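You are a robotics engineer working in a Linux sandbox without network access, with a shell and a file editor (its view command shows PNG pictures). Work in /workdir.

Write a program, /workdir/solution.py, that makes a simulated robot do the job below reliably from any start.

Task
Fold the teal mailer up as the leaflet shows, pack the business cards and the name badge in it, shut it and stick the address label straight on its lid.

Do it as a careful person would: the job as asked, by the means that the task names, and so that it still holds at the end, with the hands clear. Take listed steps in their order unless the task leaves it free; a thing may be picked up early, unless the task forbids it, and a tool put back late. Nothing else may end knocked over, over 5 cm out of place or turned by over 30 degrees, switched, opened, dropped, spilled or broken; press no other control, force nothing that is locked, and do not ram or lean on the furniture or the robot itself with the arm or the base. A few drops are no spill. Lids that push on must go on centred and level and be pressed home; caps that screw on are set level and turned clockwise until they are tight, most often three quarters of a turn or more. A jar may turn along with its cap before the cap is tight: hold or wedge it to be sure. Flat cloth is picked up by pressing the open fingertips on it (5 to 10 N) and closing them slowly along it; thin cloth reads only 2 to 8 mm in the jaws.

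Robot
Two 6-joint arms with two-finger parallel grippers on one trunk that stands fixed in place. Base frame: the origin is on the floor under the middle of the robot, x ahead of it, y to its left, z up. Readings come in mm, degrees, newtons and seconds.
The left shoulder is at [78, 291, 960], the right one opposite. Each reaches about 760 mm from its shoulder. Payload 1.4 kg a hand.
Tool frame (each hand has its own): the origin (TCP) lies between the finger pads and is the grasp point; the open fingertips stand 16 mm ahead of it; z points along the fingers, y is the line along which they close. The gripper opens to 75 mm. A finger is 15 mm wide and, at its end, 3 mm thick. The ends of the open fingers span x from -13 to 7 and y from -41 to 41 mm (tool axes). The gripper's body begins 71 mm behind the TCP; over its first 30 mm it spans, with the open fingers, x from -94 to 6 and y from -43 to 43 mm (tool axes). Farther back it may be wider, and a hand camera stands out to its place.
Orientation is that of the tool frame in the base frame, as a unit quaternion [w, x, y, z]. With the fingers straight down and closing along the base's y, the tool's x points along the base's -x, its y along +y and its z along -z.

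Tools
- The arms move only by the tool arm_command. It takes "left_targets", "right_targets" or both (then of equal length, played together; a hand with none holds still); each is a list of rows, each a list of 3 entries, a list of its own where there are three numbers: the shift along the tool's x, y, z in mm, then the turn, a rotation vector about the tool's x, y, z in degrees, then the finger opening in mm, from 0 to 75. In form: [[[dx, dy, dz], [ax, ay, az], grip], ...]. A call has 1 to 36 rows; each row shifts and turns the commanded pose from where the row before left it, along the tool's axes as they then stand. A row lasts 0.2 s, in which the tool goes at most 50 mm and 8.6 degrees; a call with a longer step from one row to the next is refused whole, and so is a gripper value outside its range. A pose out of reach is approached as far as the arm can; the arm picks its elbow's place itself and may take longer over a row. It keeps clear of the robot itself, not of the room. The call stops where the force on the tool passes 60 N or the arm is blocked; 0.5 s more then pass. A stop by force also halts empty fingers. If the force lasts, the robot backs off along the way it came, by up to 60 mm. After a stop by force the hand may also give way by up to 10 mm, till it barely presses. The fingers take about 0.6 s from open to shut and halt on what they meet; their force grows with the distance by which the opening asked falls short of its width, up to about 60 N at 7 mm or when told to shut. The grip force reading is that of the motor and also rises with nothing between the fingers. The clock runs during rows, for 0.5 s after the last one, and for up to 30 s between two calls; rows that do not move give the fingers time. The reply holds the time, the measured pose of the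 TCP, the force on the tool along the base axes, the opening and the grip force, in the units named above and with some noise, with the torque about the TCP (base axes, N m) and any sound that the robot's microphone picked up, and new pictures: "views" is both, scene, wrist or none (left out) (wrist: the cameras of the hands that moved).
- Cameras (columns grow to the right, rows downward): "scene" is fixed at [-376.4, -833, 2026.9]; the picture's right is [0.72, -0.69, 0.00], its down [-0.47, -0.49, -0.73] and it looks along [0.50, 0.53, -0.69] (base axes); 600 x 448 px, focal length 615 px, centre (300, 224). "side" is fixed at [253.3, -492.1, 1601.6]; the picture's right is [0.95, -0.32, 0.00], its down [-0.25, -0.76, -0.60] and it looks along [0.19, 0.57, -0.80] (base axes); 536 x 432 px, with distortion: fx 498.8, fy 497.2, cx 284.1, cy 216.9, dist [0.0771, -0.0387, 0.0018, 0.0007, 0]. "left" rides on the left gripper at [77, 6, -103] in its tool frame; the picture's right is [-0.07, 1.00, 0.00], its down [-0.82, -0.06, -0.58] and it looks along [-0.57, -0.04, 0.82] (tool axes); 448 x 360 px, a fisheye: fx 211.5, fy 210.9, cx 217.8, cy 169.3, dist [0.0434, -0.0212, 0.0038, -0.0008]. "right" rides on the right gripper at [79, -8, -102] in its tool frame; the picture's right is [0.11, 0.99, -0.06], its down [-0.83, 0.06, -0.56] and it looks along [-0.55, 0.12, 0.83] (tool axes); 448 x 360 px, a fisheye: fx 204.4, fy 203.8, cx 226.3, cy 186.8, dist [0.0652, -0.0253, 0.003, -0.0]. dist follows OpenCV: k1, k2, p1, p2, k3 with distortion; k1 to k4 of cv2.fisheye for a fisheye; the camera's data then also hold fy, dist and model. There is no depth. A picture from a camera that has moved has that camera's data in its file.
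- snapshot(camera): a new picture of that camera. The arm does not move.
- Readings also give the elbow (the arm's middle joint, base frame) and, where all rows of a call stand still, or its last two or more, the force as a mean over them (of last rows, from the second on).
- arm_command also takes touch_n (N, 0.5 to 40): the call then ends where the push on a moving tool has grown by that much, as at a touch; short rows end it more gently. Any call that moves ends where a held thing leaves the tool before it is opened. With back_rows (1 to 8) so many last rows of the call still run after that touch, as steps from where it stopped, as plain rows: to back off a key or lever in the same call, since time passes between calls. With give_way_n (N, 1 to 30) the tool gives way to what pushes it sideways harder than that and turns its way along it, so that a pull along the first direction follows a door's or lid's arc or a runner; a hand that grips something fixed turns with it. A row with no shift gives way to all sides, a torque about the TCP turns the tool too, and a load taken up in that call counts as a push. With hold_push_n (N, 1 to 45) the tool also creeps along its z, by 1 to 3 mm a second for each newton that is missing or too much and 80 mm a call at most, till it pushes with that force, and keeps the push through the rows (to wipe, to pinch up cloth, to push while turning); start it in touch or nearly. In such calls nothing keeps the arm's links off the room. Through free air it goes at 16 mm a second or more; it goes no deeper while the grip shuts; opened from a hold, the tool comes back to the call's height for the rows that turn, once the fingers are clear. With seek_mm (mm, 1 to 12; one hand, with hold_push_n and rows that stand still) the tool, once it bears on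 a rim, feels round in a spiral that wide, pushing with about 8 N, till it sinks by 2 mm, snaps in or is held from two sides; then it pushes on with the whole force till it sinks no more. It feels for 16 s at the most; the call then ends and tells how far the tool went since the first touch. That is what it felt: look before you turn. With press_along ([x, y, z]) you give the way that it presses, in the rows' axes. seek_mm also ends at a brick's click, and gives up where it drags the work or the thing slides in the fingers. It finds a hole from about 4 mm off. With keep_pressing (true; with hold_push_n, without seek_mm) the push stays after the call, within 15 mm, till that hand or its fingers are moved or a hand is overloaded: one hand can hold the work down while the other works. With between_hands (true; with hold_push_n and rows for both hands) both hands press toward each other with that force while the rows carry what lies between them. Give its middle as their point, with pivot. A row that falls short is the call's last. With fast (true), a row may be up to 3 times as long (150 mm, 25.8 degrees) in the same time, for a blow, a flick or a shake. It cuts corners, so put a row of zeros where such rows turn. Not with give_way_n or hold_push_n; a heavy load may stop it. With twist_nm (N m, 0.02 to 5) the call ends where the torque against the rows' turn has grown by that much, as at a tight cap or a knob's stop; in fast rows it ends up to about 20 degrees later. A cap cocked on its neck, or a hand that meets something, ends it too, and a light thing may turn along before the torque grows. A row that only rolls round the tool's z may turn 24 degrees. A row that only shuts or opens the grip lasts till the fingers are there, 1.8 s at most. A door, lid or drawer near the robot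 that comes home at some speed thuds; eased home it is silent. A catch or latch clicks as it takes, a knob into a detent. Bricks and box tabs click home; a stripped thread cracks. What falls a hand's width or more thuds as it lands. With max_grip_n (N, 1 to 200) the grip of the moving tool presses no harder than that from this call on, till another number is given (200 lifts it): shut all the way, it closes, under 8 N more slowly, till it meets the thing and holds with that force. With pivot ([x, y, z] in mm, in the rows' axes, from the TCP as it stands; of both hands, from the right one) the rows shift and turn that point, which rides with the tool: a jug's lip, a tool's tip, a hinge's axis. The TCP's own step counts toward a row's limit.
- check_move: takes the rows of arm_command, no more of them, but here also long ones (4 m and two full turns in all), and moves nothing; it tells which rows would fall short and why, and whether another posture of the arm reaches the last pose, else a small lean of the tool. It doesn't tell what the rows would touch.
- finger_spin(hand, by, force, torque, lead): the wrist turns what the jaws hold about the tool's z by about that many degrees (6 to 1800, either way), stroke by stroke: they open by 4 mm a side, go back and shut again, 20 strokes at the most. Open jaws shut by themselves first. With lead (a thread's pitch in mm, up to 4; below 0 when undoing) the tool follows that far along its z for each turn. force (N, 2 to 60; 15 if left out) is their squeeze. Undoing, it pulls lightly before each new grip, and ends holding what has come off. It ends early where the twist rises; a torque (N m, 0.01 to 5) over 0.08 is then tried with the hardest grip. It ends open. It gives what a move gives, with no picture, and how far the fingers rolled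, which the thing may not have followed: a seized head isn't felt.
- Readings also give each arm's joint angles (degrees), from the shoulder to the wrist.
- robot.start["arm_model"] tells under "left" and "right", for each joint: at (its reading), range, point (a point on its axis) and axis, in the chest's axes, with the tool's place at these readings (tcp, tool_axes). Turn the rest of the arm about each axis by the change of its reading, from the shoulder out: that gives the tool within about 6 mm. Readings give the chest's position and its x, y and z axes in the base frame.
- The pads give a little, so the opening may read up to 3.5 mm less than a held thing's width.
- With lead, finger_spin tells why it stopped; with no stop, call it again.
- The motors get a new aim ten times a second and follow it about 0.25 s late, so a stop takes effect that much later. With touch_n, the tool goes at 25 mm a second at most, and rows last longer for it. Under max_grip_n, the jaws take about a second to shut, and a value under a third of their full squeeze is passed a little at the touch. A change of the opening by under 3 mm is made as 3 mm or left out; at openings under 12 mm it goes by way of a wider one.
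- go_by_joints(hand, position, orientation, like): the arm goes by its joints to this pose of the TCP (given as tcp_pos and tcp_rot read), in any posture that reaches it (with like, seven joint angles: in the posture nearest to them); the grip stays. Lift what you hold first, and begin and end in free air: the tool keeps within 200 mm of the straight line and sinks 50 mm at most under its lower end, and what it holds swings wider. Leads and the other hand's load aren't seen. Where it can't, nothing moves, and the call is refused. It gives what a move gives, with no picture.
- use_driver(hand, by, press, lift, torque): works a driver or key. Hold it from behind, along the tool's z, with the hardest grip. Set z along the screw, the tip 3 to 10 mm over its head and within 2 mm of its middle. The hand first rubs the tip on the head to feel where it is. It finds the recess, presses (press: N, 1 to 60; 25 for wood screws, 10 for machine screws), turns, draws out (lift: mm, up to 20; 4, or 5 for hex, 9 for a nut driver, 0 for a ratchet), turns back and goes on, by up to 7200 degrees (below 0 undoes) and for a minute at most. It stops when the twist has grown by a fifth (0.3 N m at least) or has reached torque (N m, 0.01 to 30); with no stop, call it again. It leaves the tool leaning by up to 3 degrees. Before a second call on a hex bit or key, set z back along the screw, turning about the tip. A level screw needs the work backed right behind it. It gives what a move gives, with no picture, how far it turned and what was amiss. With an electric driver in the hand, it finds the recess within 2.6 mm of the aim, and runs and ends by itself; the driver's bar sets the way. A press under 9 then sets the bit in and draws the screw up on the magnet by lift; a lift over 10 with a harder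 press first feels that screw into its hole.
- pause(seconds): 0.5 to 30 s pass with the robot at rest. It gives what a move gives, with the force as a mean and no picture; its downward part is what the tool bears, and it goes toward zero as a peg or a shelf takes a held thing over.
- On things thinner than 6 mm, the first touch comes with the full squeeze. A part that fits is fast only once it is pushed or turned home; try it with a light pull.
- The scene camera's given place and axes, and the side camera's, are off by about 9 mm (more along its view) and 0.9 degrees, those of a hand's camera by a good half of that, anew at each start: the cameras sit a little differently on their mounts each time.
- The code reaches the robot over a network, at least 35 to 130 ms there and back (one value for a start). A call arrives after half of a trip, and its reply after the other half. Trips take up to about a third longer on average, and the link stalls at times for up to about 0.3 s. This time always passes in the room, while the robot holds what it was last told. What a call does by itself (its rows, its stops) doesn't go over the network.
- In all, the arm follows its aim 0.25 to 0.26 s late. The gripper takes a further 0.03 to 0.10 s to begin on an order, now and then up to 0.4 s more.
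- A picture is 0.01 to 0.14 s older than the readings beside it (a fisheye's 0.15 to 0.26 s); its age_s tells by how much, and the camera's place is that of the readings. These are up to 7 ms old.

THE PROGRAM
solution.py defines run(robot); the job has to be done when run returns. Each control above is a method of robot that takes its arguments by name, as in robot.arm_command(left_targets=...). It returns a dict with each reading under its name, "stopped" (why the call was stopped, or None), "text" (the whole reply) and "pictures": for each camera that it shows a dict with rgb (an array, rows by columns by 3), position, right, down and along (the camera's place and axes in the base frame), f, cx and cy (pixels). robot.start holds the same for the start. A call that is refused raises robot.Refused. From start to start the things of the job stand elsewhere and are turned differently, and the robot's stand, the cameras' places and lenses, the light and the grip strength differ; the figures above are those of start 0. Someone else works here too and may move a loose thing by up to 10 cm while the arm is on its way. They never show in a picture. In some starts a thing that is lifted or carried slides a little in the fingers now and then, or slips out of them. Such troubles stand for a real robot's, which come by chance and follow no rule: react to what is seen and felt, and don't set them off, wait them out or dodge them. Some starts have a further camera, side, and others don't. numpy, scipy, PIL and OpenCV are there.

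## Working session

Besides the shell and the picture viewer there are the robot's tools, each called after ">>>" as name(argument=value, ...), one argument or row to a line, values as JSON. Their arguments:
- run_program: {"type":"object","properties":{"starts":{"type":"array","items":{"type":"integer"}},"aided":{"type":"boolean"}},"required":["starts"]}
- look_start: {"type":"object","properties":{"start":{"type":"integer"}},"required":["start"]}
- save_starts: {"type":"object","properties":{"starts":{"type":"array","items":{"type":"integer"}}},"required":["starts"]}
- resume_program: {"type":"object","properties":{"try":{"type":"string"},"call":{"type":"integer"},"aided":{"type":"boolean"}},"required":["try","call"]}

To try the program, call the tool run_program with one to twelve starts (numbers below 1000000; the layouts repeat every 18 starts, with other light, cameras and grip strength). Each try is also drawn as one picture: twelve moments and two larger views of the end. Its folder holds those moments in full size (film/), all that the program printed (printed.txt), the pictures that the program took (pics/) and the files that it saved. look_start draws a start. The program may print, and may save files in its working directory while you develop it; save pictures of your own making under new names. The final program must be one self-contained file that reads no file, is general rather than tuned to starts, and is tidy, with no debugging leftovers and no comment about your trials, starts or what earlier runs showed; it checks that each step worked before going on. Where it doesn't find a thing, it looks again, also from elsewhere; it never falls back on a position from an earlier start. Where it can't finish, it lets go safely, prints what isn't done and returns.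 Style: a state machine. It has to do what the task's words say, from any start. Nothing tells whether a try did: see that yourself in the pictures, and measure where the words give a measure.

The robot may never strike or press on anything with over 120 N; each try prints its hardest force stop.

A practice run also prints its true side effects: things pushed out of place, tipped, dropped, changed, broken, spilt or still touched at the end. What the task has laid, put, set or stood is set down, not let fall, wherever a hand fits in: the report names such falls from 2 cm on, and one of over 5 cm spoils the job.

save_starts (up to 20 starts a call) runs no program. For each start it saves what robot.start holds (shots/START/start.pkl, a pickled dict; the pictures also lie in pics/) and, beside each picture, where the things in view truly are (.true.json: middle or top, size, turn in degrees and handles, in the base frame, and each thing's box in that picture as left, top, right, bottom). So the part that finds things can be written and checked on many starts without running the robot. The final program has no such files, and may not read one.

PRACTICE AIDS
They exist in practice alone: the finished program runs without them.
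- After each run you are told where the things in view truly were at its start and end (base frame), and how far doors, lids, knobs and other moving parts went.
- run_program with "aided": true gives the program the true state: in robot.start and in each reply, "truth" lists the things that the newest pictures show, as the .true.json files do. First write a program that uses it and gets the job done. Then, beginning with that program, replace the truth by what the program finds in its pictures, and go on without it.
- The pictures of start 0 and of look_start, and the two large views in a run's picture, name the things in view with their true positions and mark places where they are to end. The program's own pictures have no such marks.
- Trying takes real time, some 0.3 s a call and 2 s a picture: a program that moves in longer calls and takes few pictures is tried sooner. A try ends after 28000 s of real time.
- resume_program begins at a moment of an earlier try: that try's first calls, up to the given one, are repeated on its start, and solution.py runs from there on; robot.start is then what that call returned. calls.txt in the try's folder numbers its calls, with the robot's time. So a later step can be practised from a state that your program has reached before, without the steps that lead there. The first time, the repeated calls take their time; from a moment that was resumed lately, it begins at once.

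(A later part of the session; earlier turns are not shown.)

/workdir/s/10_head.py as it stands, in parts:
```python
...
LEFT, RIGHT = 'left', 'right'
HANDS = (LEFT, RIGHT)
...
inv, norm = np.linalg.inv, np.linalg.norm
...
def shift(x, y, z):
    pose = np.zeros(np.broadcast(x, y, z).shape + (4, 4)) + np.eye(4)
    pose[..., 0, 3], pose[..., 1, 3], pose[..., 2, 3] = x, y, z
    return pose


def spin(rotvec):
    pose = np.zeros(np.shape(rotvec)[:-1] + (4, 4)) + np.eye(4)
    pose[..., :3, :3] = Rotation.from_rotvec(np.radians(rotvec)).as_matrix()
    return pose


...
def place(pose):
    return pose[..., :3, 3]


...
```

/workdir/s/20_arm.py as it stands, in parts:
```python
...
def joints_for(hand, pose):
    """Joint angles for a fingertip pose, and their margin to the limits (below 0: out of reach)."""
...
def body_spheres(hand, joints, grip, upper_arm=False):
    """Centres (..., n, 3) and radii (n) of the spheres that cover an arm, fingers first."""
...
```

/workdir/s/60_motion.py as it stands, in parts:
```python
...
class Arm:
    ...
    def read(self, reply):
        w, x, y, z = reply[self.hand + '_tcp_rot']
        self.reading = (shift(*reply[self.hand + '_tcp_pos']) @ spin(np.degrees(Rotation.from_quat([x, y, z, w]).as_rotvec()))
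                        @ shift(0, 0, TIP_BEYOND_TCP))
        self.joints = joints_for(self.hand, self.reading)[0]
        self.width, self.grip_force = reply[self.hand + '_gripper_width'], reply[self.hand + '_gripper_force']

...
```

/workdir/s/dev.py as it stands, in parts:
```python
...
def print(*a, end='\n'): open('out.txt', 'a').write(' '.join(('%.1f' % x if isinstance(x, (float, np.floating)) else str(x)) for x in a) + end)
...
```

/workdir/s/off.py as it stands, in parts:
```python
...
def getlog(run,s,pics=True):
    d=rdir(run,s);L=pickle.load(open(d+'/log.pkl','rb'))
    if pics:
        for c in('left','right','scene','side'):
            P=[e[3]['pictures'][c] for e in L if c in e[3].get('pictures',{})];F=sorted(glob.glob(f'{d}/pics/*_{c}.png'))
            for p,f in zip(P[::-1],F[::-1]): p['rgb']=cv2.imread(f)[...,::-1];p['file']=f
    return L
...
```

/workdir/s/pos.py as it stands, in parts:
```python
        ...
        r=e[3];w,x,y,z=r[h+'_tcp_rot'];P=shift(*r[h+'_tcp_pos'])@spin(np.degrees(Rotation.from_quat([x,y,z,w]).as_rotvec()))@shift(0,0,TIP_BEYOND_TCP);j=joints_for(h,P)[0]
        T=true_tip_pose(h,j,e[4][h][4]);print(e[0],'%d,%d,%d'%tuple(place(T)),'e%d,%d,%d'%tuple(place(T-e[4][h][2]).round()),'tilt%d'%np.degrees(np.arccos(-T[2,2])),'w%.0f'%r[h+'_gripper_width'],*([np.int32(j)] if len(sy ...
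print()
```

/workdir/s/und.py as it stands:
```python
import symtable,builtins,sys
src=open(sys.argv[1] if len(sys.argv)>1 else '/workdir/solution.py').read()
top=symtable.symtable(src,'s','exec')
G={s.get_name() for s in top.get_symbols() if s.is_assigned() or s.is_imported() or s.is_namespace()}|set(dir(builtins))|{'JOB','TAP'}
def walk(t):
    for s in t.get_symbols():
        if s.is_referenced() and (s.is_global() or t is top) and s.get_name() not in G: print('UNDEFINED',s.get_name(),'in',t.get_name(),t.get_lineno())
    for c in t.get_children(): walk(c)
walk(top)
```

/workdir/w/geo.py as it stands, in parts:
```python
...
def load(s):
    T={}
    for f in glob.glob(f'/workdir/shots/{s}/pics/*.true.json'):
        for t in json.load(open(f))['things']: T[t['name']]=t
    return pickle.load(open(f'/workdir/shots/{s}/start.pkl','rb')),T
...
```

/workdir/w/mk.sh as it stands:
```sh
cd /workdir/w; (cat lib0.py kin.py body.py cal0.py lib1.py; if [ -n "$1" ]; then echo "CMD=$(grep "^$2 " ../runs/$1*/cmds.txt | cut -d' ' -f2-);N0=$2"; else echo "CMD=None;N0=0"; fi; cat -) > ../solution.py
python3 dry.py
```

```bash
cd /workdir/s; cat 20_arm.py; cat dev.py; cat mk.sh
```

```text
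# ------------------------------------------------------------------------------------ the arms

SHOULDER = {LEFT: np.array([60, 300, 959.9]), RIGHT: np.array([60, -300, 959.9])}
LINKS = np.array([20.0, 264.0, 252.24, 74.0])
ELBOW_BEND = 13.76
LONGEST_SPAN = 513.0        # of upper arm and forearm: any straighter, and the elbow may flip
TIP_ASIDE, TIP_AHEAD, TIP_BEYOND_TCP = 44.0, 182.3, 16.0
JOINT_LOW = np.array([-148.0, -88, ELBOW_BEND + 4, -88, 2, -118])
JOINT_HIGH = np.array([173.0, 118, 175, 88, 178, 118])
JOINT_AXIS = (Z, Y, Y, Y, X, Z)
JOINT_STIFFNESS = np.radians([80.0, 80, 80, 10, 10, 10])      # N m for each degree of lag
JOINT_DRAG = np.array([0.13, 0.37, 0.25, 0.28, 0.26, 0.22])   # lag that friction causes
MASSES = ((1, 1.47, (0, 0, 132)), (2, 0.98, (0, 0, 126)), (3, 0.47, (-50, 0, 59)),
          (4, 0.4, (0, 0, 0)), (5, 0.75, (0, 0, 71)))         # link, kg, place on the link
WIDE_OPEN = 75.0

# The robot's shape, as spheres (x, y, z, radius) in the frames of its links, and as blocks.
FINGER_SPHERES = np.array([(2, 1, -4, 4), (-2, 2, -13, 7), (-16, 3, -25, 8), (-1, 3, -26, 8),
                           (-28, 6, -38, 10), (-4, 6, -41, 10), (-42, 12, -54, 14),
                           (-8, 13, -61, 15), (-62, 14, -66, 13), (-83, 14, -70, 13)], float)
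HAND_SPHERES = np.array([(-44, 0, z, 30) for z in (-116, -150, -185)]
                        + [(x, y, -89, 15) for x in (-80, -43, -6) for y in (-36, 0, 36)]
                        + [(-78, 0, -111, 16), (5, 0, -138, 9), (40, 0, -138, 9), (86, 0, -136, 20)], float)
LINK_SPHERES = {3: np.array([(-45, 0, 66, 42), (-65, 0, 66, 42), (0, 0, 0, 48), (-50, 0, 20, 36)], float),
                2: np.array([(0, 0, z, 42) for z in (0, 50, 100, 150, 200)], float)}
UPPER_ARM_SPHERES = np.array([(0, 0, z, 48) for z in (-30, 20, 80, 140, 200)], float)
TRUNK_BLOCKS = ((shift(25, 0, 868), (145, 445, 30)), (shift(0, 0, 600), (70, 70, 260)),
                (shift(-60, 0, 1300), (45, 45, 420)))

# An arm's errors: joint zeros, base shift, base tilt, sag, play, and its camera's mount.
ZEROS, BASE, TILT, SAG, PLAY, MOUNT = (slice(a, b) for a, b in itertools.pairwise((0, 6, 9, 11, 15, 17, 23)))
ERROR_MEAN = np.r_[np.zeros(9), 0, -0.9, 0.02, 0.02, 0.3, 0.3, 0.13, 0.1, np.zeros(6)]
ERROR_SPREAD = np.r_[0.5, 0.5, 0.5, 1.5, 1.5, 3, 5, 3, 2.5, 0.35, 0.45, 0.02, 0.03, 0.08, 0.12, 0.1, 0.07,
                     3, 3, 5.5, 0.35, 0.35, 0.35]


def link_frames(hand, joints):
    """Frames of the six links and, last, of the fingertips: (..., 7, 4, 4)."""
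    q, s = np.moveaxis(np.asarray(joints, float), -1, 0), SIDE[hand]
    steps = (shift(*SHOULDER[hand]) @ turn(Z, s * q[0]), shift(LINKS[0], 0, 0) @ turn(Y, q[1]),
             shift(0, 0, LINKS[1]) @ turn(Y, q[2] - ELBOW_BEND),
             shift(0, 0, LINKS[2]) @ turn(Y, q[3] + ELBOW_BEND),
             shift(0, 0, LINKS[3]) @ turn(X, s * (q[4] - 90)), turn(Z, s * q[5]),
             shift(TIP_ASIDE, 0, TIP_AHEAD))
    return np.stack(list(itertools.accumulate(steps, np.matmul)), -3)


def tip_pose(hand, joints):
    return link_frames(hand, joints)[..., 6, :, :]


def joints_for(hand, pose):
    """Joint angles for a fingertip pose, and their margin to the limits (below 0: out of reach)."""
    wrist = place(pose @ shift(-TIP_ASIDE, 0, -TIP_AHEAD)) - SHOULDER[hand]
    heading = atan(wrist[..., 1], wrist[..., 0])
    local = turn(Z, -heading) @ pose
    pitch = atan(local[..., 0, 2], local[..., 2, 2]) % 360
    swing = -np.degrees(np.arcsin(np.clip(local[..., 1, 2], -1, 1)))
    roll = atan(local[..., 1, 0], local[..., 1, 1])
    out = np.hypot(wrist[..., 0], wrist[..., 1]) - LINKS[0] - LINKS[3] * sin(pitch)
    up = wrist[..., 2] - LINKS[3] * cos(pitch)
    span = np.hypot(out, up)
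    cosine = (np.minimum(span, LONGEST_SPAN) ** 2 - LINKS[1] ** 2 - LINKS[2] ** 2) / (2 * LINKS[1] * LINKS[2])
    elbow = np.degrees(np.arccos(np.clip(cosine, -1, 1)))
    lift = atan(out, up) - atan(LINKS[2] * sin(elbow), LINKS[1] + LINKS[2] * cos(elbow))
    s = SIDE[hand]
    joints = np.stack([s * heading, lift, elbow + ELBOW_BEND, pitch - lift - elbow - ELBOW_BEND,
                       90 + s * swing, s * roll], -1)
    return joints, np.minimum(np.minimum(joints - JOINT_LOW, JOINT_HIGH - joints).min(-1), LONGEST_SPAN - span)


def joint_torques(hand, frames, point, force):
    """Torques (N m) about the joints' axes of a force that acts at a point."""
    s = SIDE[hand]
    axes = np.stack([frames[..., j, :3, axis] for j, axis in enumerate(JOINT_AXIS)], -2)
    moments = np.cross(point[..., None, :] - frames[..., :6, :3, 3], np.asarray(force)[..., None, :])
    return (axes * moments).sum(-1) * [s, 1, 1, 1, s, s] / 1000


def true_tip_pose(hand, joints, errors):
    """Where the fingertips really are when the motors read these angles."""
    frames = link_frames(hand, joints)
    load = sum(joint_torques(hand, frames, place(frames[..., link, :, :] @ shift(*at)), -9.81 * kg * UP)
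               * (np.arange(6) <= link) for link, kg, at in MASSES)
    bent = joints + errors[ZEROS]
    bent[..., 1:5] += errors[SAG] * load[..., 1:5]
    bent[..., 3:5] += errors[PLAY] * np.tanh(load[..., 3:5] / 0.1)
    base = shift(*SHOULDER[hand] + errors[BASE]) @ spin(np.r_[errors[TILT], 0]) @ shift(*-SHOULDER[hand])
    return base @ tip_pose(hand, bent)


def body_spheres(hand, joints, grip, upper_arm=False):
    """Centres (..., n, 3) and radii (n) of the spheres that cover an arm, fingers first."""
    frames = link_frames(hand, joints)
    tip, half = frames[..., 6, :, :], np.asarray(grip) / 2
    parts = [(tip @ shift(0, half, 0), FINGER_SPHERES), (tip @ shift(0, -half, 0), FINGER_SPHERES * [1, -1, 1, 1]),
             (tip, HAND_SPHERES)] + [(frames[..., link, :, :], balls) for link, balls in LINK_SPHERES.items()]
    if upper_arm:
        parts.append((frames[..., 1, :, :], UPPER_ARM_SPHERES))
    return (np.concatenate([carry(frame, balls[:, :3]) for frame, balls in parts], -2),
            np.concatenate([balls[:, 3] for _, balls in parts]))


def sphere_gap(first, second):
    """The least gap between two sets of spheres."""
    (a, a_radii), (b, b_radii) = first, second
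    squares = (a * a).sum(-1)[..., None] + (b * b).sum(-1)[..., None, :] - 2 * a @ np.swapaxes(b, -1, -2)
    return (np.sqrt(np.maximum(squares, 0)) - a_radii[:, None] - b_radii).min((-1, -2))




# ---- DEV
import pickle, time, traceback, zlib, base64, io, builtins
np.set_printoptions(precision=1, suppress=True, linewidth=200)
def print(*a, end='\n'): open('out.txt', 'a').write(' '.join(('%.1f' % x if isinstance(x, (float, np.floating)) else str(x)) for x in a) + end)
def LOG(*a): print('   ', *[{k[0]: int(v) for k, v in x.items()} if isinstance(x, dict) else x for x in a])
SHORT = lambda n: ''.join(w[0] for w in n.split()) if ' ' in n else n[:2].replace('li', 'LID')
TN = {'front': 'front wall', 'back': 'back wall', 'lid': 'lid', 'flap': 'tuck flap'}
for _s in HANDS: TN.update({f'{_s} {a}': f'{_s} {b}' for a, b in (('front ear',) * 2, ('back ear',) * 2, ('wing', 'lid wing'), ('outer', 'outer wall'), ('top', 'wall top'), ('inner', 'inner wall'))})
TN = {k: 'teal mailer ' + v for k, v in TN.items()}; TN['floor'] = 'teal mailer'
TC = {'floor': (0, 0), 'lid': (0, 166.7), 'flap': (0, 246.5), 'back': (0, 83.9), 'front': (0, -83.9)}
for _s in HANDS: TC.update({f'{_s} {n}': (SIDE[_s] * x, y) for n, (x, y) in {'wing': (114.2, 168.2), 'back ear': (122.6, 82.4), 'front ear': (122.6, -82.4), 'outer': (129.8, 0), 'top': (161.2, 0), 'inner': (192, 0)}.items()})
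def true_mailer(T, fresh, old=None):
    ang = np.array([T[TN[n]].get('now', 0) if TN[n] in fresh or (old is None and TN[n] in T) else (0 if old is None else old[n]) for n in PANEL], float)
    m = Mailer(np.eye(4), ang); N = [n for n in PANEL if TN[n] in fresh and all(TN[PANELS[k].name] in fresh for k in hangs_on(PANEL[n]))]
    f = T['teal mailer']
    for n in PANEL:
        kids = [k for k in PANEL if k != n and MOVED_BY[PANEL[k], PANEL[n]] and TN[k] in fresh]
        if kids and TN[n] not in fresh and 'teal mailer' in fresh:
            p = m.moved(shift(*f['centre']) @ turn(Z, f['yaw']))
            ang[PANEL[n]] = min(range(0, 120, 2), key=lambda a: sum(norm(place(p.folded({n: a}).frames[PANEL[k]] @ shift(*TC[k], 0)) - T[TN[k]]['centre']) for k in kids))
    if len(N) < 4: return Mailer(shift(*f['centre']) @ turn(Z, f['yaw']), ang)
    A = np.array([place(m.frames[PANEL[n]] @ shift(*TC[n], 0)) for n in N]); B = np.array([T[TN[n]]['centre'] for n in N])
    R = turn(Z, np.degrees(np.angle((((B - B.mean(0))[:, :2] @ [1, 1j]) * ((A - A.mean(0))[:, :2] @ [1, 1j]).conj()).sum())))
    return Mailer(shift(*B.mean(0)) @ R @ shift(*-A.mean(0)), ang)
def brief(m, g=None): return '%d,%d,%d/%.0f ' % (*place(m.pose).round(), yaw_of(m.pose)) + ' '.join('%s=%.0f' % (SHORT(n), m[n]) for n in PANEL if (abs(m[n]) > 2.5 if g is None else abs(m[n] - g.get(n, 0)) > 3.5 and not g.update({n: m[n]})))
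class Tap:
    def __init__(s, r): s.r = r; s.start = r.start; s.Refused = r.Refused; s.n = 0; s.t = 0; s.log = []; s.T = {}; s.age = {}; s.states = []; s.tracks = []; s.note('start', {}, r.start)
    def note(s, name, k, r):
        for t in r.get('truth', []):
            o = s.T.get(t['name'])
            if o and 'mailer' not in t['name'] and 'slat' not in t['name'] and t['name'] not in JOB.packed and JOB.hands[RIGHT].load is None and norm(np.subtract(o['centre'], t['centre'])[:2]) > 8: print('   ~#%d' % s.n, t['name'], np.int32(t['centre']), int(t.get('yaw', 0)), t.get('tilt'))
            s.T[t['name']] = t; s.age[t['name']] = s.n
        s.t = r['time_s'] if 'time_s' in r else s.t
        j = globals().get('JOB')
        s.log.append((s.n, name, k, {a: ({c: {u: v for u, v in p.items() if u != 'rgb'} for c, p in b.items()} if a == 'pictures' else b) for a, b in r.items() if a != 'text'},
                      j and {h: (j.hands[h].command, j.hands[h].wanted, j.hands[h].aim.pose, j.hands[h].aim.force, j.hands[h].errors) for h in HANDS}))
        ex = [f'{a}: {r[a]}'.split('; the comm')[0].replace('stopped: stopped in', 'stop')[:110] for a in r if (a not in s.start or a == 'stopped') and not a.startswith(('stopped ', 'stops ')) and r[a] is not None and not any(w in a for w in ('allow', 'mean', 'truth', 'taken'))]
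        if ex: print('   !#%d' % s.n, *ex)
    def fresh(s, n): return {k for k, a in s.age.items() if a >= n}
    def __getattr__(s, name):
        def call(**k):
            if name == 'arm_command' and globals().get('FILM'): k['views'] = 'scene'
            r = getattr(s.r, name)(**k); s.n += 1; s.note(name, k, r); return r
        return call
class _P(pickle.Pickler):
    def persistent_id(s, o):
        if isinstance(o, Tap): return 'TAP'
        if isinstance(o, type) and globals().get(o.__name__) is o and o.__name__ != 'Counter': return o.__name__
class _U(pickle.Unpickler):
    def persistent_load(s, n): return globals()[n]
def dump_job(j):
    d = j.bench.distances; j.bench.distances = None; f = io.BytesIO(); _P(f).dump(j); j.bench.distances = d; return zlib.compress(f.getvalue())
def load_job(b):
    j = _U(io.BytesIO(zlib.decompress(b))).load(); j.bench.set_clutter(j.bench.clutter)
    f = Job(type('R', (), {'start': dict(TAP.start, pictures={h: dict(rgb=np.random.rand(30, 30, 3), f=1, fy=1, cx=1, cy=1, dist=[0], position=[0, 0, 0], along=[0, 0, 1], right=[1, 0, 0]) for h in HANDS})}))
    for get in (lambda j: j, lambda j: j.bench, lambda j: j.hands, lambda j: j.eyes, lambda j: j.worker, lambda j: j.hands[LEFT], lambda j: j.hands[RIGHT]):
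        for k, v in vars(get(f)).items(): vars(get(j)).setdefault(k, v)
    return j
def save(): pickle.dump(TAP.log, open('log.pkl', 'wb')); pickle.dump((TAP.states, TAP.tracks), open('states.pkl', 'wb'))
def hook(cls, name):
    def deco(f): old = getattr(cls, name); setattr(cls, name, lambda s, *a, **k: f(old, s, *a, **k))
    return deco
@hook(Job, 'advance')
def _(old, s):
    TAP.states.append((TAP.t, TAP.n, s.state, dump_job(s))); print('#%d t%.0f' % (TAP.n, TAP.t), s.state)
    if s.state == STOP or len(TAP.states) > LIMIT: raise SystemExit
    old(s)
@hook(Hands, 'look')
def _(old, s, hand): v = old(s, hand); v.n = TAP.n; return v
@hook(Eyes, 'survey')
def _(old, s):
    old(s); s.G = s.bench.mailer.pose @ inv(true_mailer(TAP.T, TAP.fresh(0)).pose) if TAP.T else None
    LOG('M', brief(s.bench.mailer), 'edge', place(s.bench.corner), yaw_of(s.bench.corner))
@hook(Eyes, 'track')
def _(old, s, views, unsure):
    g = s.bench.mailer; t = None
    if TAP.T and s.G is not None: t = true_mailer(TAP.T, TAP.fresh(min(v.n for v in views)), g); t = t.moved(s.G @ t.pose); LOG('T', brief(t, SHOWN))
    TAP.tracks.append(([v.n for v in views], list(unsure), (g.pose, g.angles), t and (t.pose, t.angles), JOB.state))
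    if USE_TRUTH: return 0, t.moved(shift(0, 0, s.bench.height + 1.1 - t.pose[2, 3]) @ t.pose)
    e, m = old(s, views, unsure)
    if t is None: LOG('M', brief(m, SHOWN), *['?%.2f' % e] * int(e > 0.04))
    else:
        d = np.r_[place(m.pose - t.pose)[:2], wrap(yaw_of(m.pose) - yaw_of(t.pose))]; bad = ['%s=%d' % (SHORT(n), m[n]) for n in PANEL if abs(m[n] - t[n]) > (5 if n in unsure or n in ('front', 'back', 'lid') else 16) and 'top' not in n and 'inner' not in n]
        if bad or norm(d[:2]) > 3.5 or abs(d[2]) > 1.2 or e > 0.04: LOG('M', d, '?%.2f' % e, *bad)
    return e, m
@hook(Worker, 'play')
def _(old, s, script, frame, leans=None):
    on = VERBOSE and (VERBOSE == 1 or JOB.state in VERBOSE)
    if on and CHUNK and (not CHUNK_IF or eval(CHUNK_IF)): script = [st._replace(ways=st.ways[k:k + CHUNK], routed=st.routed and k == 0, **({} if k + CHUNK >= len(st.ways) else dict(width=None, rest=0, folds={}))) for st in script for k in range(0, len(st.ways), CHUNK)]
    for st in script:
        try: old(s, [st._replace(rest=0)], frame, leans)
        finally:
            a = s.hands[st.hand]; o = ''
            if on:
                n = TAP.n + 1
                for c in CAMS: TAP.snapshot(camera={'own': st.hand, 'other': OTHER[st.hand]}.get(c, c))
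                if TAP.T:
                    f = TAP.T['teal mailer']
                    o = 'M%d,%d/%d/%d ' % (*carry(inv(s.bench.mailer.pose) @ JOB.eyes.G, [f['centre']])[0, :2].round(), round(wrap(f['yaw'] + yaw_of(JOB.eyes.G) - yaw_of(s.bench.mailer.pose))), f['tilt']) + ' '.join('%s=%.0f' % (SHORT(k), TAP.T[TN[k]]['now']) for k in PANEL if k != 'floor' and TN[k] in TAP.fresh(n) and abs(TAP.T[TN[k]]['now'] - s.bench.mailer[k]) > 3)
                print('     .%d' % TAP.n, st.hand[0], 'e%d,%d,%d' % tuple((place(a.pose - a.aim.pose) @ frame[:3, :3]).round()), 'w%.1f' % a.width, 'F%.1f,%.1f,%.1f' % tuple(a.aim.force @ frame[:3, :3]) * bool(st.steer), o)
        if st.rest: s.hands.wait(st.rest)
SHOWN = {}; CHUNK = 0; CHUNK_IF = ''; CAMS = ('scene',)
RESUME = []; PATCH = ''; STOP = None; LIMIT = 999; USE_TRUTH = False; VERBOSE = 0
def run(robot):
    global TAP, JOB
    TAP = Tap(robot); t0 = time.time()
    try:
        if RESUME:
            TAP.t, TAP.n, _, b = min(RESUME, key=lambda r: abs(r[0] - robot.start['time_s'])); JOB = load_job(b); JOB.visits.clear(); exec(PATCH, globals())
        else: JOB = Job(TAP)
        JOB.run()
    except SystemExit: pass
    except Exception: print('\n'.join(l for l in traceback.format_exc(-3).split('\n') if '^^' not in l and '~~' not in l))
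    print('#%d t%.0f real %.0f cpu %.0f' % (TAP.n, TAP.t, time.time() - t0, time.process_time()))
    save()
# mk.sh "python settings" [rundir call]...
cd /workdir/s; cat [0-9]*.py dev.py > ../solution.py; echo "$1" >> ../solution.py; shift
while [ -n "$1" ]; do python3 -c "
import pickle,glob
S=pickle.load(open(glob.glob('/workdir/runs/$1')[0]+'/states.pkl','rb'))[0];print('RESUME +=',[[s for s in S if s[1]==$2][-1]])" >> ../solution.py; shift 2; done
python3 und.py
```

```bash
cd /workdir/s; cat 65_eyes.py; cat 72_handling.py; cat offd.py; ls /workdir; ls /workdir/*/099_start3 | head
```

```text
# ------------------------------------------------------------------------------------- looking

SIGHT_LINE = 19                                 # the middle of the unhidden field, above a camera's axis
SURE = 0.28                                     # least score of a thing that is really seen


class Eyes:
    """Keeps the bench model true, with the cameras on the hands."""
    LOOKOUTS = ((330, 480), (430, 300), (400, 100), (300, 30), (300, 200))

    def __init__(self, hands):
        self.hands, self.bench, self.random = hands, hands.bench, hands.random
        self.fixed = {'floor'}                  # creases that can no longer move

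    def look_round(self, hand):
        views = []
        for x, y in self.LOOKOUTS:
            self.hands.go(hand, lookout(hand, x, -y * SIDE[hand], 1000), WIDE_OPEN)
            views.append(self.hands.look(hand))
        return views

    def calibration_poses(self, hand, blank, count):
        """Varied poses over the blank from which a hand's camera sees most of it."""
        arm, random, tries = self.hands[hand], self.random, 5000
        tips = random.uniform([300, -170, 70], [560, 170, 230], (tries, 3))
        tips += [0, place(blank)[Y] / 2 - 60 * SIDE[hand], place(blank)[Z]]
        poses = (shift(*tips.T) @ turn(X, SIDE[hand] * random.uniform(-15, 65, tries))
                 @ turn(Y, 180 - random.uniform(-15, 55, tries)) @ turn(Z, random.uniform(-180, 180, tries)))
        joints, margin = joints_for(hand, poses)
        seen = arm.camera.share_seen(poses @ arm.mount, carry(blank, EDGE_POINTS[::12]))
        good = np.flatnonzero((margin > 8) & (seen > 0.5))
        good = good[self.hands.clearance(hand, joints[good], WIDE_OPEN) > 25]
        if len(good) < count:
            raise Setback('the blank lies out of sight')
        scaled, chosen = joints[good] / [15, 15, 25, 35, 25, 50], [0]
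        while len(chosen) < count:
            chosen.append(norm(scaled[:, None] - scaled[chosen], axis=-1).min(1).argmax())
        left, tour, at = list(good[chosen]), [], arm.joints
        while left:
            tour.append(left.pop(np.abs(joints[left] - at).max(1).argmin()))
            at = joints[tour[-1]]
        return poses[tour]

    def circle_blank(self, hand):
        """One hand's pictures of the bench and the flat blank, and the blank's rough pose."""
        views = self.look_round(hand)
        (share, blank), view = max(((find_blank(view, self.bench.height), view) for view in views), key=lambda f: f[0][0])
        if share < 0.4:
            raise Setback('no flat mailer is to be seen')
        blank = view.pose @ inv(sight_blank(view, blank).camera)
        self.bench.corner[Z, 3] = place(blank)[Z]
        over_blank = norm(GRID[..., :2] - place(blank)[:2], axis=-1) < 120
        self.bench.set_clutter(np.where(over_blank, 20, self.bench.clutter))
        for pose in self.calibration_poses(hand, blank, 30):
            self.hands.go(hand, pose)
            views.append(self.hands.look(hand))
        self.hands.park(hand)
        return views, blank

    def survey(self):
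        """Calibrates both arms on the flat blank, finds the things and maps the bench."""
        hands, bench = self.hands, self.bench
        for hand in sorted(HANDS, key=lambda hand: SIDE[hand] * place(hands[hand].pose)[Y]):
            hands.park(hand)
        (left, blank), (right, _) = (self.circle_blank(hand) for hand in HANDS)
        guesses = {view: find_blank(view, bench.height)[1] for view in left + right}
        for _ in range(2):
            surveys = [ArmSurvey(views, [sight_blank(view, guesses[view]) for view in views]) for views in (left, right)]
            (hands[LEFT].errors, hands[RIGHT].errors), blank = calibrate(surveys, blank)
            for view in guesses:
                hands[view.hand].correct(view)
                guesses[view] = blank
        for survey in surveys:
            arm = hands[survey.hand]
            arm.aim = Way(arm.pose, WIDE_OPEN)
            if ((survey.misses(arm.errors, blank) ** 2).sum(1) > 40).mean() > 0.25:
                raise Setback('the pictures of the blank do not agree')
        bench.mailer = Mailer(blank)
        bench.corner[Z, 3] = place(blank)[Z] - CARD / 2
        wide = len(self.LOOKOUTS)
        for name in (CARDS, BADGE, LABEL):
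            top = bench.height + LOOKS[FEEDER if name == LABEL else name].size[Z]
            if not (self.spot(name, left[:wide] + right[:wide], top) or self.spot(name, left[wide:] + right[wide:], top)):
                raise Setback(f'no {name} to be seen')
        bench.corner, heights = map_bench(left + right, bench.mailer, bench.things.values())
        bench.set_clutter(heights)

    def aim(self, hand, points, direction, distance):
        """Aims a hand's camera at some points from about this direction and distance."""
        arm, random, count = self.hands[hand], self.random, 1500
        toward = unit(unit(direction) + random.normal(0, 0.3, (count, 3)) * random.uniform(0, 1.6, (count, 1)))
        ranges = distance * random.uniform(0.92, 1.35, count)
        cameras = (shift(*((points.min(0) + points.max(0)) / 2 + toward * ranges[:, None]).T)
                   @ turn(Z, atan(toward[:, Y], toward[:, X])) @ turn(Y, 180 + np.degrees(np.arccos(toward[:, Z])))
                   @ turn(Z, random.uniform(0, 360, count)) @ turn(X, -SIGHT_LINE))
        poses = cameras @ inv(arm.mount)
        joints, margin = joints_for(hand, poses)
        costs = (60 * norm(toward - unit(direction), axis=1) + 40 * np.abs(ranges / distance - 1) + 0.12 * np.abs(joints[:, 5])
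                 + 0.05 * np.abs(joints - arm.joints).max(1) - 150 * arm.camera.share_seen(cameras, points))
        costs[(margin < 8) | (self.hands.clearance(hand, joints, WIDE_OPEN) < 32)] = np.inf
        if np.isinf(costs.min()):
            raise Setback('there is no place to look from')
        self.hands.go(hand, poses[costs.argmin()], WIDE_OPEN)

    def note(self, thing):
        if thing.name == LABEL and place(thing.pose)[Z] > self.bench.height + LOOKS[FEEDER].size[Z] - 7:
            if thing.pose[:3, 0] @ self.bench.corner[:3, 0] < 0:
                thing = thing._replace(pose=thing.pose @ turn(Z, 180))
            self.bench.things[FEEDER] = Thing(FEEDER, thing.pose @ shift(FEEDER_BEHIND_LABEL, 0, 0), 1.0)
        self.bench.things[thing.name] = thing
        return thing

    def spot(self, name, views, top):
        """Searches pictures for a thing whose top lies at this height, and notes it."""
        score, thing = max((spot_thing(name, view, top) for view in views), key=lambda find: find[0])
        return self.note(thing) if score > SURE else None

    def find(self, name, hand):
        """A close look at a thing; where it is not, wider looks from other sides."""
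        top = place(self.bench.things[name].pose)[Z]
        for distance, stray in ((210, 0), (320, 0), (320, 0.5), (360, 0.5), (360, 0.8)):
            for _ in range(2):
                last = place(self.bench.things[name].pose)
                direction = UP + 0.3 * unit(SHOULDER[hand] - last) + self.random.normal(0, stray, 3) * [1, 1, 0]
                self.aim(hand, last[None], direction, distance)
                thing = self.spot(name, [self.hands.look(hand)], top)
                if thing is None:
                    break
                if distance == 210 and norm(place(thing.pose) - last) < 40:
                    return thing
                distance, stray = 210, 0
        raise Setback(f'no {name} to be seen')

    def still_there(self, name, hand):
        """Whether, seen from where the hand is, a thing lies where it lay before."""
        before = self.bench.things[name]
        share, thing = fit_thing(before, [self.hands.look(hand)])
        return share > 0.45 and norm(place(thing.pose) - place(before.pose)) < 7

    def slip_of_label(self, holder):
        """How the held label has shifted and turned in the jaws, as the other hand sees it against the lid."""
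        label, hand = self.hands[holder].held(), OTHER[holder]
        for stray in (0, 0.2, 0.3):
            self.aim(hand, label.corners(), self.random.normal((0, -0.3 * SIDE[hand], 1), (stray, stray, 0)), 200)
            view = self.hands.look(hand)
            share, seen = max((fit_thing(label._replace(pose=label.pose @ shift(-27, 0, 0) @ turn(Z, yaw) @ shift(27, 0, 0)), [view], (6, 6, 3, 5, 5, 8))
                               for yaw in (0, -8, 8, -16, 16)), key=lambda fit: fit[0])
            LOG('held', share, place(inv(label.pose) @ seen.pose), rotvec_of(inv(label.pose) @ seen.pose))
            if share > 0.4:
                slip = inv(label.pose) @ seen.pose
                return shift(*place(slip)[:2], 0) @ turn(Z, yaw_of(slip))
        return np.eye(4)

    def watch(self, unsure=()):
        """The free hands bring the mailer's model up to date, from other places where need be; gives their views."""
        seen = self.bench.mailer
        free = sorted((hand for hand in HANDS if self.hands[hand].load is None), key=lambda hand: apart(self.hands[hand].pose, seen.pose))
        for stray in (0, 0.2, 0.4, 0.6):
            aimed_at, points = seen, seen.edges()[0][::10]
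            for hand in free:
                self.aim(hand, points, self.random.normal((-0.35, -0.7 * SIDE[hand], 1), (stray, stray, 0)),
                         150 + 0.28 * norm(np.ptp(points, axis=0)) + 100 * stray)
            views = [self.hands.look(hand) for hand in free]
            error, seen = self.track(views, unsure)
            if error < 0.12:
                self.bench.mailer = seen
                if apart(seen.pose, aimed_at.pose)[0] < 40:
                    return views
        raise Setback('the mailer is not to be made out')

    def track(self, views, unsure):
        held = [self.hands[hand].held() for hand in HANDS if self.hands[hand].load]
        for view, thing in itertools.product(views, [*self.bench.things.values(), *held]):
            view.overlook(thing)
        return find_mailer(self.bench.mailer, views, set(unsure) - self.fixed, set(PANEL) - self.fixed, self.random)


# ----------------------------------------------------------------------- moves in a thing's frame

def on_item(item, half_turn, tilt):
    """A grip across an item's width, with the hand leaning back along its length."""
    return turn(Z, half_turn) @ shift(2, 0, 3 + 7 * abs(sin(tilt)) - item.size[Z]) @ turn(Y, 180 - tilt)


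def pick_script(hand, item, hold):
    width = item.size[Y]
    wide, near = min(width + 22, WIDE_OPEN), width + 5
    return [Step(hand, [Way(shift(0, 0, 45) @ hold, wide)], True),
            Step(hand, [Way(hold, wide, speed=10)] * 2 + [Way(hold, near)] * 2),
            Step(hand, [Way(hold)] * 6, width=(width - 6, width + 5)),
            Step(hand, [Way(shift(0, 0, 45) @ hold)], width=(10, WIDE_OPEN))]


def put_script(hand, item, hold, depth, seat=np.eye(4)):
    """Brings an item in along its length, so much above its seat, and sets it down."""
    def at(x, z, back=0.0):
        return seat @ shift(x, 0, z) @ hold @ shift(0, 0, -back)

    loose = min(item.size[Y] + 14, WIDE_OPEN)
    return [Step(hand, [Way(at(-24, depth + 8))], True, (10, WIDE_OPEN)),
            Step(hand, [Way(at(-3, depth), speed=8), Way(at(-3, depth / 2), speed=8), Way(at(0, 2.5), speed=8), Way(at(0, 2.5))]),
            Step(hand, [Way(at(0, 2.5), loose)] * 4 + [Way(at(0, depth - 15, 25), loose)])]


def seat_in_mailer(item):
    """Where an item's top belongs: against the back wall, clear of where the wings and the flap come down."""
    return shift({CARDS: 34, BADGE: -38}[item.name], HALF_DEPTH - item.size[X] / 2, item.size[Z] + CARD / 2) @ turn(Z, 90)


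def rake_frames(item, headings):
    """Frames beyond the item's edges in these directions from its middle, with x pointing away from it."""
    edges = np.minimum(*(item.size[:2, None] / 2 / np.maximum(np.abs([cos(headings), sin(headings)]), 0.01)))
    return item.pose @ turn(Z, headings) @ shift(edges + 8, 0, 0)


def rake_script(hand, length, tilt, roll):
    """The shut fingers bear on an item's edge from beyond it and draw it along."""
    def at(x, z, tilt):
        return shift(x, 0, z) @ turn(Y, 180 - tilt) @ turn(Z, roll)

    after, end = min(tilt, max(tilt - 15, 15)), -length - 12
    return [Step(hand, [Way(at(-10, 35, tilt))], True),
            Step(hand, [Way(at(2, 5, tilt)), Way(at(2, -7, tilt), force=down(1.5)), Way(at(end, -8, after), force=down(1.5), speed=9),
                        Way(at(end + 5, -6, after)), Way(at(end + 5, 40, after))])]


def on_label(x, z, swing, pitch, side, back=0.0):
    """Jaws round the label's free end; with a swing they come from aside and take a corner."""
    corner = -16 * np.clip(swing / 30, -1, 1)
    return shift(x, corner, z) @ turn(Z, swing) @ tip(-back, 0, 0, (cos(pitch), 0, -sin(pitch)), (0, side, 0))


def peel_script(hand, swing, pitch, side):
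    def at(x, z, back=0.0, pitch=pitch):
        return on_label(x, z, swing, pitch, side, back)

    return [Step(hand, [Way(at(-27, 14, 38), 26)], True),
            Step(hand, [Way(at(-27, 2, 24), 24), Way(at(-27, 0), 24, speed=8), Way(at(-27, 0), 24)]),
            Step(hand, [Way(at(-27, 0), 12)] + [Way(at(-27, 0))] * 4
                 + [Way(at(-25, 10), speed=5), Way(at(-21, 25), speed=5), Way(at(-17, 45), speed=5), Way(at(-20, 85), speed=8)])]


def lay_script(hand, swing, side):
    """Rolls the label down from its far end; the other hand pins it while the jaws draw off."""
    def at(x, z, pitch, back=0.0):
        return on_label(x, z, swing, pitch, side, back)

    return ([Step(hand, [Way(at(-19, 75, 30))], True)],
            [Step(hand, [Way(at(-19, 50, 30), speed=8)] + [Way(at(*stage), speed=5) for stage in ((-19, 36, 30), (-24, 20, 25), (-28, 6, 22))])],
            [Step(hand, [Way(at(-28, 9, 22), 12)] * 4 + [Way(at(-28, 9, 22, 30), 12, speed=5), Way(at(-28, 35, 22, 70), 12)])])


# exec(open('offd.py').read()): modules + dev helpers in one namespace
exec(open('/workdir/s/off.py').read())
_src=open('/workdir/s/dev.py').read();exec(_src[:_src.index("@hook(Job, 'advance')")].replace("def print(","def print_("))
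TAP=None
def job_at(run,s,call=None,k=None):
    S=pickle.load(open(rdir(run,s)+'/states.pkl','rb'))[0];e=S[k] if k is not None else [e for e in S if e[1]==call][-1]
    j=_U(io.BytesIO(zlib.decompress(e[3]))).load();j.bench.set_clutter(j.bench.clutter);return j
def why(j,sc,F):
    t,le=j.worker.judge_at_mailer(sc,F);o=[round(float(t)),'site',int(j.site_costs(F[None])[0])]
    for h,l in le.items():
        P,g=key_ways(sc,h);q,m=joints_for(h,F@P@turn(Y,l));c,r=body_spheres(h,q,g);D=j.bench.distance(c,(MAILER,)+ITEMS)-r;a,b=np.unravel_index(D.argmin(),D.shape);k=m.argmin()
        o+=['|',h[0],'lean',int(l),'margin',int(m.min()),np.int32(q[k]),'gap',int(D.min()),'s%d'%b,np.int32(c[a,b])]
    print(*o)
def cases(pat='*'): return [c for f in sorted(glob.glob(f'/workdir/w/cases/{pat}.pkl'),key=lambda f:int(os.path.basename(f).split('_')[0])) for c in pickle.load(open(f,'rb'))]
def case_views(c):
    V=[]
    for f,lens,pose,white,hand,joints in c['views']:
        rgb=cv2.imread(f)[...,::-1];v=View(dict(lens,rgb=rgb,position=place(pose),along=pose[:3,2],right=pose[:3,0]),white);v.hand=hand;v.joints=joints;v.rgb=rgb;V.append(v)
    return V
def drawn(v,*ms,crop=(40,0,408,250),k=1):
    im=np.uint8(255*(v.colour/1.15).clip(0,1)**.75);im=cv2.resize(im,None,fx=k,fy=k,interpolation=cv2.INTER_CUBIC)
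    for m,col in zip(ms,((255,0,0),(255,255,0))):
        for x,y in ((v.project(m.edges()[0])+.5)*k-.5).round().astype(int):
            if 0<=y<im.shape[0] and 0<=x<im.shape[1]: im[y,x]=col
    return im[int(crop[1]*k):int(crop[3]*k),int(crop[0]*k):int(crop[2]*k)]
def view_at(j,L,n,h):
    for e in L:
        if n-8<=e[0]<=n: j.hands.take(e[3]);r=e[3]
    return j.hands[h].view(r['pictures'][h])
pics
runs
s
shots
solution.py
start0
w
calls.txt
film
film.png
log.pkl
out.txt
pics
printed.txt
solution.py
states.pkl
```

```bash
cd /workdir/s; cat > /tmp/a.py <<'E'
exec(open('offd.py').read())
import glob,re
seen=0
for f in sorted(glob.glob('/workdir/runs/0[89]*_start*/log.pkl'))+glob.glob('/workdir/runs/100*/log.pkl'):
    L=pickle.load(open(f,'rb'))
    for e in L:
        ks=[k for k in e[3] if 'reach' in k]
        if ks:
            print(f.split('/')[-2],e[0],e[1],{k:e[3][k] for k in ks},e[3].get('stopped'),{k:len(v) for k,v in e[2].items() if 'targets' in k})
E
python3 /tmp/a.py | cut -c1-420 | tail -14
```

```text
093_start5 560 arm_command {'left hand out of reach, approached as far as the arm can': "row 2 (row 2: the arm would meet the robot's body; short by 14.0 mm and 3.0 degrees)"} None {'left_targets': 8}
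098_start7 247 arm_command {'right hand out of reach, approached as far as the arm can': 'row 8 (row 8: joint 3 at its end (1 is at the shoulder); short by 13.0 mm and 0.0 degrees)'} None {'right_targets': 9}
098_start7 249 arm_command {'right hand out of reach, approached as far as the arm can': 'row 1 (row 1: joint 3 at its end (1 is at the shoulder); short by 12.0 mm and 3.0 degrees)'} None {'right_targets': 17}
098_start7 250 arm_command {'right hand out of reach, approached as far as the arm can': 'row 3 (row 3: joint 3 at its end (1 is at the shoulder); short by 13.0 mm and 3.0 degrees)'} None {'right_targets': 15}
098_start7 251 arm_command {'right hand out of reach, approached as far as the arm can': 'row 2 (row 2: joint 3, 4 at its end (1 is at the shoulder); short by 9.0 mm and 2.0 degrees)'} None {'right_targets': 13}
098_start7 252 arm_command {'right hand out of reach, approached as far as the arm can': 'row 3 (row 3: joint 3, 4 at its end (1 is at the shoulder); short by 23.0 mm and 6.0 degrees)'} None {'right_targets': 14}
098_start7 253 arm_command {'right hand out of reach, approached as far as the arm can': 'row 1 (row 1: joint 3, 4 at its end (1 is at the shoulder); short by 9.0 mm and 2.0 degrees)'} None {'right_targets': 12}
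098_start7 254 arm_command {'right hand out of reach, approached as far as the arm can': 'row 1 (row 1: joint 3, 4 at its end (1 is at the shoulder); short by 8.0 mm and 2.0 degrees)'} None {'right_targets': 12}
098_start7 255 arm_command {'right hand out of reach, approached as far as the arm can': 'row 1 (row 1: joint 3, 4 at its end (1 is at the shoulder); short by 8.0 mm and 2.0 degrees)'} None {'right_targets': 11}
098_start7 257 arm_command {'right hand out of reach, approached as far as the arm can': 'row 1 (row 1: joint 3, 4 at its end (1 is at the shoulder); short by 13.0 mm and 2.0 degrees)'} None {'right_targets': 15}
099_start3 226 arm_command {'left hand out of reach, approached as far as the arm can': 'row 4 (row 4: the arm would meet the other arm; short by 5.0 mm and 0.0 degrees)'} None {'left_targets': 10}
099_start3 227 arm_command {'right hand out of reach, approached as far as the arm can': 'row 1 (row 1: the arm would meet the other arm; short by 11.0 mm and 2.0 degrees)'} None {'right_targets': 16}
099_start3 302 arm_command {'right hand out of reach, approached as far as the arm can': "row 6 (row 6: the arm would meet the robot's body; short by 6.0 mm and 2.0 degrees)"} None {'right_targets': 14}
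```

```bash
cd /workdir/s; grep -n -E "^ *(22[5-9])\b" ../runs/099_start3/calls.txt | cut -c1-300; cat > /tmp/a.py <<'E'
exec(open('offd.py').read())
L=getlog(99,3)
def rd(r,h):
    w,x,y,z=r[h+'_tcp_rot'];return shift(*r[h+'_tcp_pos'])@spin(np.degrees(Rotation.from_quat([x,y,z,w]).as_rotvec()))@shift(0,0,16)
for e in L:
    if 223<=e[0]<=233:
        print(e[0],e[1],{k:len(v) for k,v in e[2].items() if 'targets' in k},[k for k in e[3] if not k.startswith(('left_','right_','chest','time','pict','truth','stopped'))])
        for h in HANDS:
            if h+'_tcp_pos' in e[3]: print('   ',h,place(rd(e[3],h)).round(1),'cmd',place(e[4][h][0]).round(1), e[3][h+'_force'])
E
python3 /tmp/a.py | cut -c1-220
```

```text
225:225 432.0 s arm_command
226:226 433.5 s arm_command
227:227 434.3 s arm_command
228:228 436.7 s arm_command
229:229 440.9 s arm_command
223 arm_command {'right_targets': 1} ["right joints allow a turn about the tool's z of"]
    left [397.2 -36.1 988. ] cmd [396.7 -35.4 990.5] [0.0, 0.9, -0.4]
    right [456.7 -96.5 820.8] cmd [454.6 -96.2 819.3] [0.7, -0.5, 0.2]
224 arm_command {'right_targets': 1} ["right joints allow a turn about the tool's z of"]
    left [397.2 -36.1 988. ] cmd [396.7 -35.4 990.5] [-0.6, 0.5, -0.8]
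    right [456.9 -97.4 820.7] cmd [455.  -96.2 820.6] [-1.0, 0.3, -0.7]
225 arm_command {'right_targets': 13} ["right joints allow a turn about the tool's z of"]
    left [397.2 -36.1 988. ] cmd [396.7 -35.4 990.5] [-0.8, 0.0, 0.4]
    right [453.2 -98.8 751.8] cmd [ 394.8 -144.5  683.4] [3.7, 0.5, 24.5]
226 arm_command {'left_targets': 10} ['left hand out of reach, approached as far as the arm can', "left joints allow a turn about the tool's z of"]
    left [356.1 -77.3 924.2] cmd [ 283.9 -119.2  832.5] [1.4, -1.6, 0.0]
    right [452.7 -98.7 751.8] cmd [ 394.8 -144.5  683.4] [4.1, 0.4, 23.5]
227 arm_command {'right_targets': 16} ['right hand out of reach, approached as far as the arm can', "right joints allow a turn about the tool's z of"]
    left [355.2 -76.9 924. ] cmd [356.1 -77.3 924.2] [-0.3, -0.3, 0.4]
    right [452.7 -98.7 751.8] cmd [ 462.6 -129.   807.1] [3.1, 0.9, 21.8]
228 arm_command {'right_targets': 9} ["right joints allow a turn about the tool's z of"]
    left [355.2 -76.9 924. ] cmd [356.1 -77.3 924.2] [0.3, -1.4, 0.1]
    right [ 435.5 -141.4  760. ] cmd [ 462.5 -128.4  807.3] [-1.1, 2.0, 4.0]
229 arm_command {'right_targets': 17} ["right joints allow a turn about the tool's z of"]
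    left [355.2 -76.9 924. ] cmd [356.1 -77.3 924.2] [0.3, -0.9, 0.4]
    right [ 416.1 -229.8  912.7] cmd [ 433.2 -233.1  959.4] [-0.6, -0.2, -0.3]
230 arm_command {'left_targets': 8} ["left joints allow a turn about the tool's z of"]
    left [391.8 -51.  954.6] cmd [394.1 -51.1 955.5] [-0.6, 0.7, -0.2]
    right [ 416.1 -229.8  912.7] cmd [ 433.2 -233.1  959.4] [0.3, 0.2, -0.4]
231 snapshot {} ['taken']
232 snapshot {} ['taken']
233 arm_command {'right_targets': 6} ["right joints allow a turn about the tool's z of"]
    left [391.8 -51.  954.6] cmd [394.1 -51.1 955.5] [-0.7, 0.6, 0.1]
    right [ 395.1 -269.8  911.7] cmd [ 411.9 -270.7  944.8] [2.3, 0.0, 0.3]
```

```bash
cd /workdir/s; cat > /tmp/a.py <<'E'
exec(open('offd.py').read())
import glob
def gaps(e):
    S={}
    for h in HANDS:
        S[h]=body_spheres(h,joints_for(h,e[4][h][0])[0],e[3][h+'_gripper_width'],True)
    (a,ra),(b,rb)=S[LEFT],S[RIGHT]
    D=norm(a[:,None]-b,axis=-1)-ra[:,None]-rb
    hh=D[:36,:36].min();D[:36,:36]=999
    return hh,D.min(),np.unravel_index(D.argmin(),D.shape)
L=getlog(99,3)
e=[e for e in L if e[0]==226][0];e2=[e for e in L if e[0]==227][0]
print(gaps((0,0,0,e[3],{LEFT:e2[4][LEFT],RIGHT:e[4][RIGHT]})), gaps(e))
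for f in sorted(glob.glob('/workdir/runs/09[89]*_start*/log.pkl')):
    L=pickle.load(open(f,'rb'));S=pickle.load(open(f.replace('log.pkl','states.pkl'),'rb'))[0]
    best={}
    for e in L:
        if e[4] and e[1]=='arm_command':
            st=[s[2] for s in S if s[1]<e[0]][-1]
            g=gaps(e)
            if st not in best or g[1]<best[st][1]: best[st]=g
    print(f.split('/')[-2],' '.join('%s:%d(%d,%d)'%(k[-5:],v[1],*v[2]) for k,v in best.items() if v[1]<50))
E
python3 /tmp/a.py | cut -c1-260
```

```text
(np.float64(113.11954105841073), np.float64(31.23450621235952), (np.int64(19), np.int64(42))) (np.float64(75.53212129309591), np.float64(25.279216306264402), (np.int64(37), np.int64(49)))
098_start0 blank:30(37,25) shut:43(38,19)
098_start10 blank:22(37,19) front:19(9,37)
098_start12 blank:26(37,25) shut:45(38,19)
098_start16 blank:30(9,36) _flap:31(9,37) shut:32(43,37)
098_start7 blank:39(9,38)
099_start1 blank:9(37,25) front:36(25,38) sides:49(37,19) _flap:41(9,37) shut:30(44,19)
099_start14 blank:22(9,38) _flap:30(39,19) shut:38(9,38) label:27(38,48)
099_start17 urvey:44(37,7) blank:10(38,19)
099_start3 blank:7(37,43) front:25(37,49)
099_start4 blank:20(37,25) front:46(9,38)
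099_start9 blank:14(9,38) front:39(38,23) _back:40(37,9) sides:42(37,0)
```

```bash
cd /workdir/s; cat > /tmp/a.py <<'E'
exec(open('offd.py').read())
L=getlog(99,3)
def rd(r,h):
    w,x,y,z=r[h+'_tcp_rot'];return shift(*r[h+'_tcp_pos'])@spin(np.degrees(Rotation.from_quat([x,y,z,w]).as_rotvec()))@shift(0,0,16)
e=[e for e in L if e[0]==226][0]
print(e[3]['left_joint angles'],e[3]['right_joint angles'],e[3]['left_gripper_width'],e[3]['right_gripper_width'])
for name,P in (('true',rd(e[3],RIGHT)),('cmd',e[4][RIGHT][0])):
    a,ra=body_spheres(LEFT,joints_for(LEFT,rd(e[3],LEFT))[0],e[3]['left_gripper_width'],True);q=joints_for(RIGHT,P)[0];b,rb=body_spheres(RIGHT,q,e[3]['right_gripper_width'],True)
    D=norm(a[:,None]-b,axis=-1)-ra[:,None]-rb
    print(name,q.round(),[(int(i),int(j),int(D[i,j])) for i,j in zip(*np.unravel_index(np.argsort(D.ravel())[:12],D.shape))])
    print(a[[0,9,19,22,35,36,37,38]].round(),b[[0,22,35,38,40,42,44,47]].round())
E
python3 /tmp/a.py | tr -d '\n' | sed 's/  */ /g' | cut -c1-2000
```

```text
[55.9, 24.5, 0.0, 88.2, 35.3, 95.9, -19.8] [17.3, 48.7, 0.0, 87.8, 42.1, 52.8, -88.2] 0.0 59.7true [ 17. 49. 88. 42. 53. -88.] [(9, 43, 34), (25, 43, 41), (19, 43, 42), (9, 44, 43), (24, 43, 43), (25, 44, 48), (19, 42, 49), (24, 42, 49), (9, 42, 51), (23, 42, 52), (37, 42, 53), (32, 42, 54)][[ 355. -74. 927.] [ 357. -118. 1026.] [ 332. -127. 1018.] [ 294. -45. 1101.] [ 289. 49. 999.] [ 314. -74. 1129.] [ 323. -89. 1140.] [ 273. -14. 1161.]] [[ 424. -111. 754.] [ 473. -173. 926.] [ 494. -244. 808.] [ 471. -172. 997.] [ 269. -235. 1134.] [ 349. -210. 1080.] [ 429. -185. 1026.] [ 137. -276. 1013.]]cmd [ 17. 56. 92. 44. 61. -88.] [(19, 42, 31), (9, 43, 33), (9, 42, 35), (19, 43, 37), (24, 42, 39), (23, 42, 41), (8, 43, 47), (24, 43, 48), (23, 41, 48), (25, 43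, 49), (25, 42, 50), (18, 43, 50)][[ 355. -74. 927.] [ 357. -118. 1026.] [ 332. -127. 1018.] [ 294. -45. 1101.] [ 289. 49. 999.] [ 314. -74. 1129.] [ 323. -89. 1140.] [ 273. -14. 1161.]] [[ 367. -156. 693.] [ 447. -180. 863.] [ 449. -275. 761.] [ 461. -175. 933.] [ 288. -229. 1108.] [ 356. -207. 1039.] [ 425. -186. 969.] [ 142. -274. 1005.]]
```

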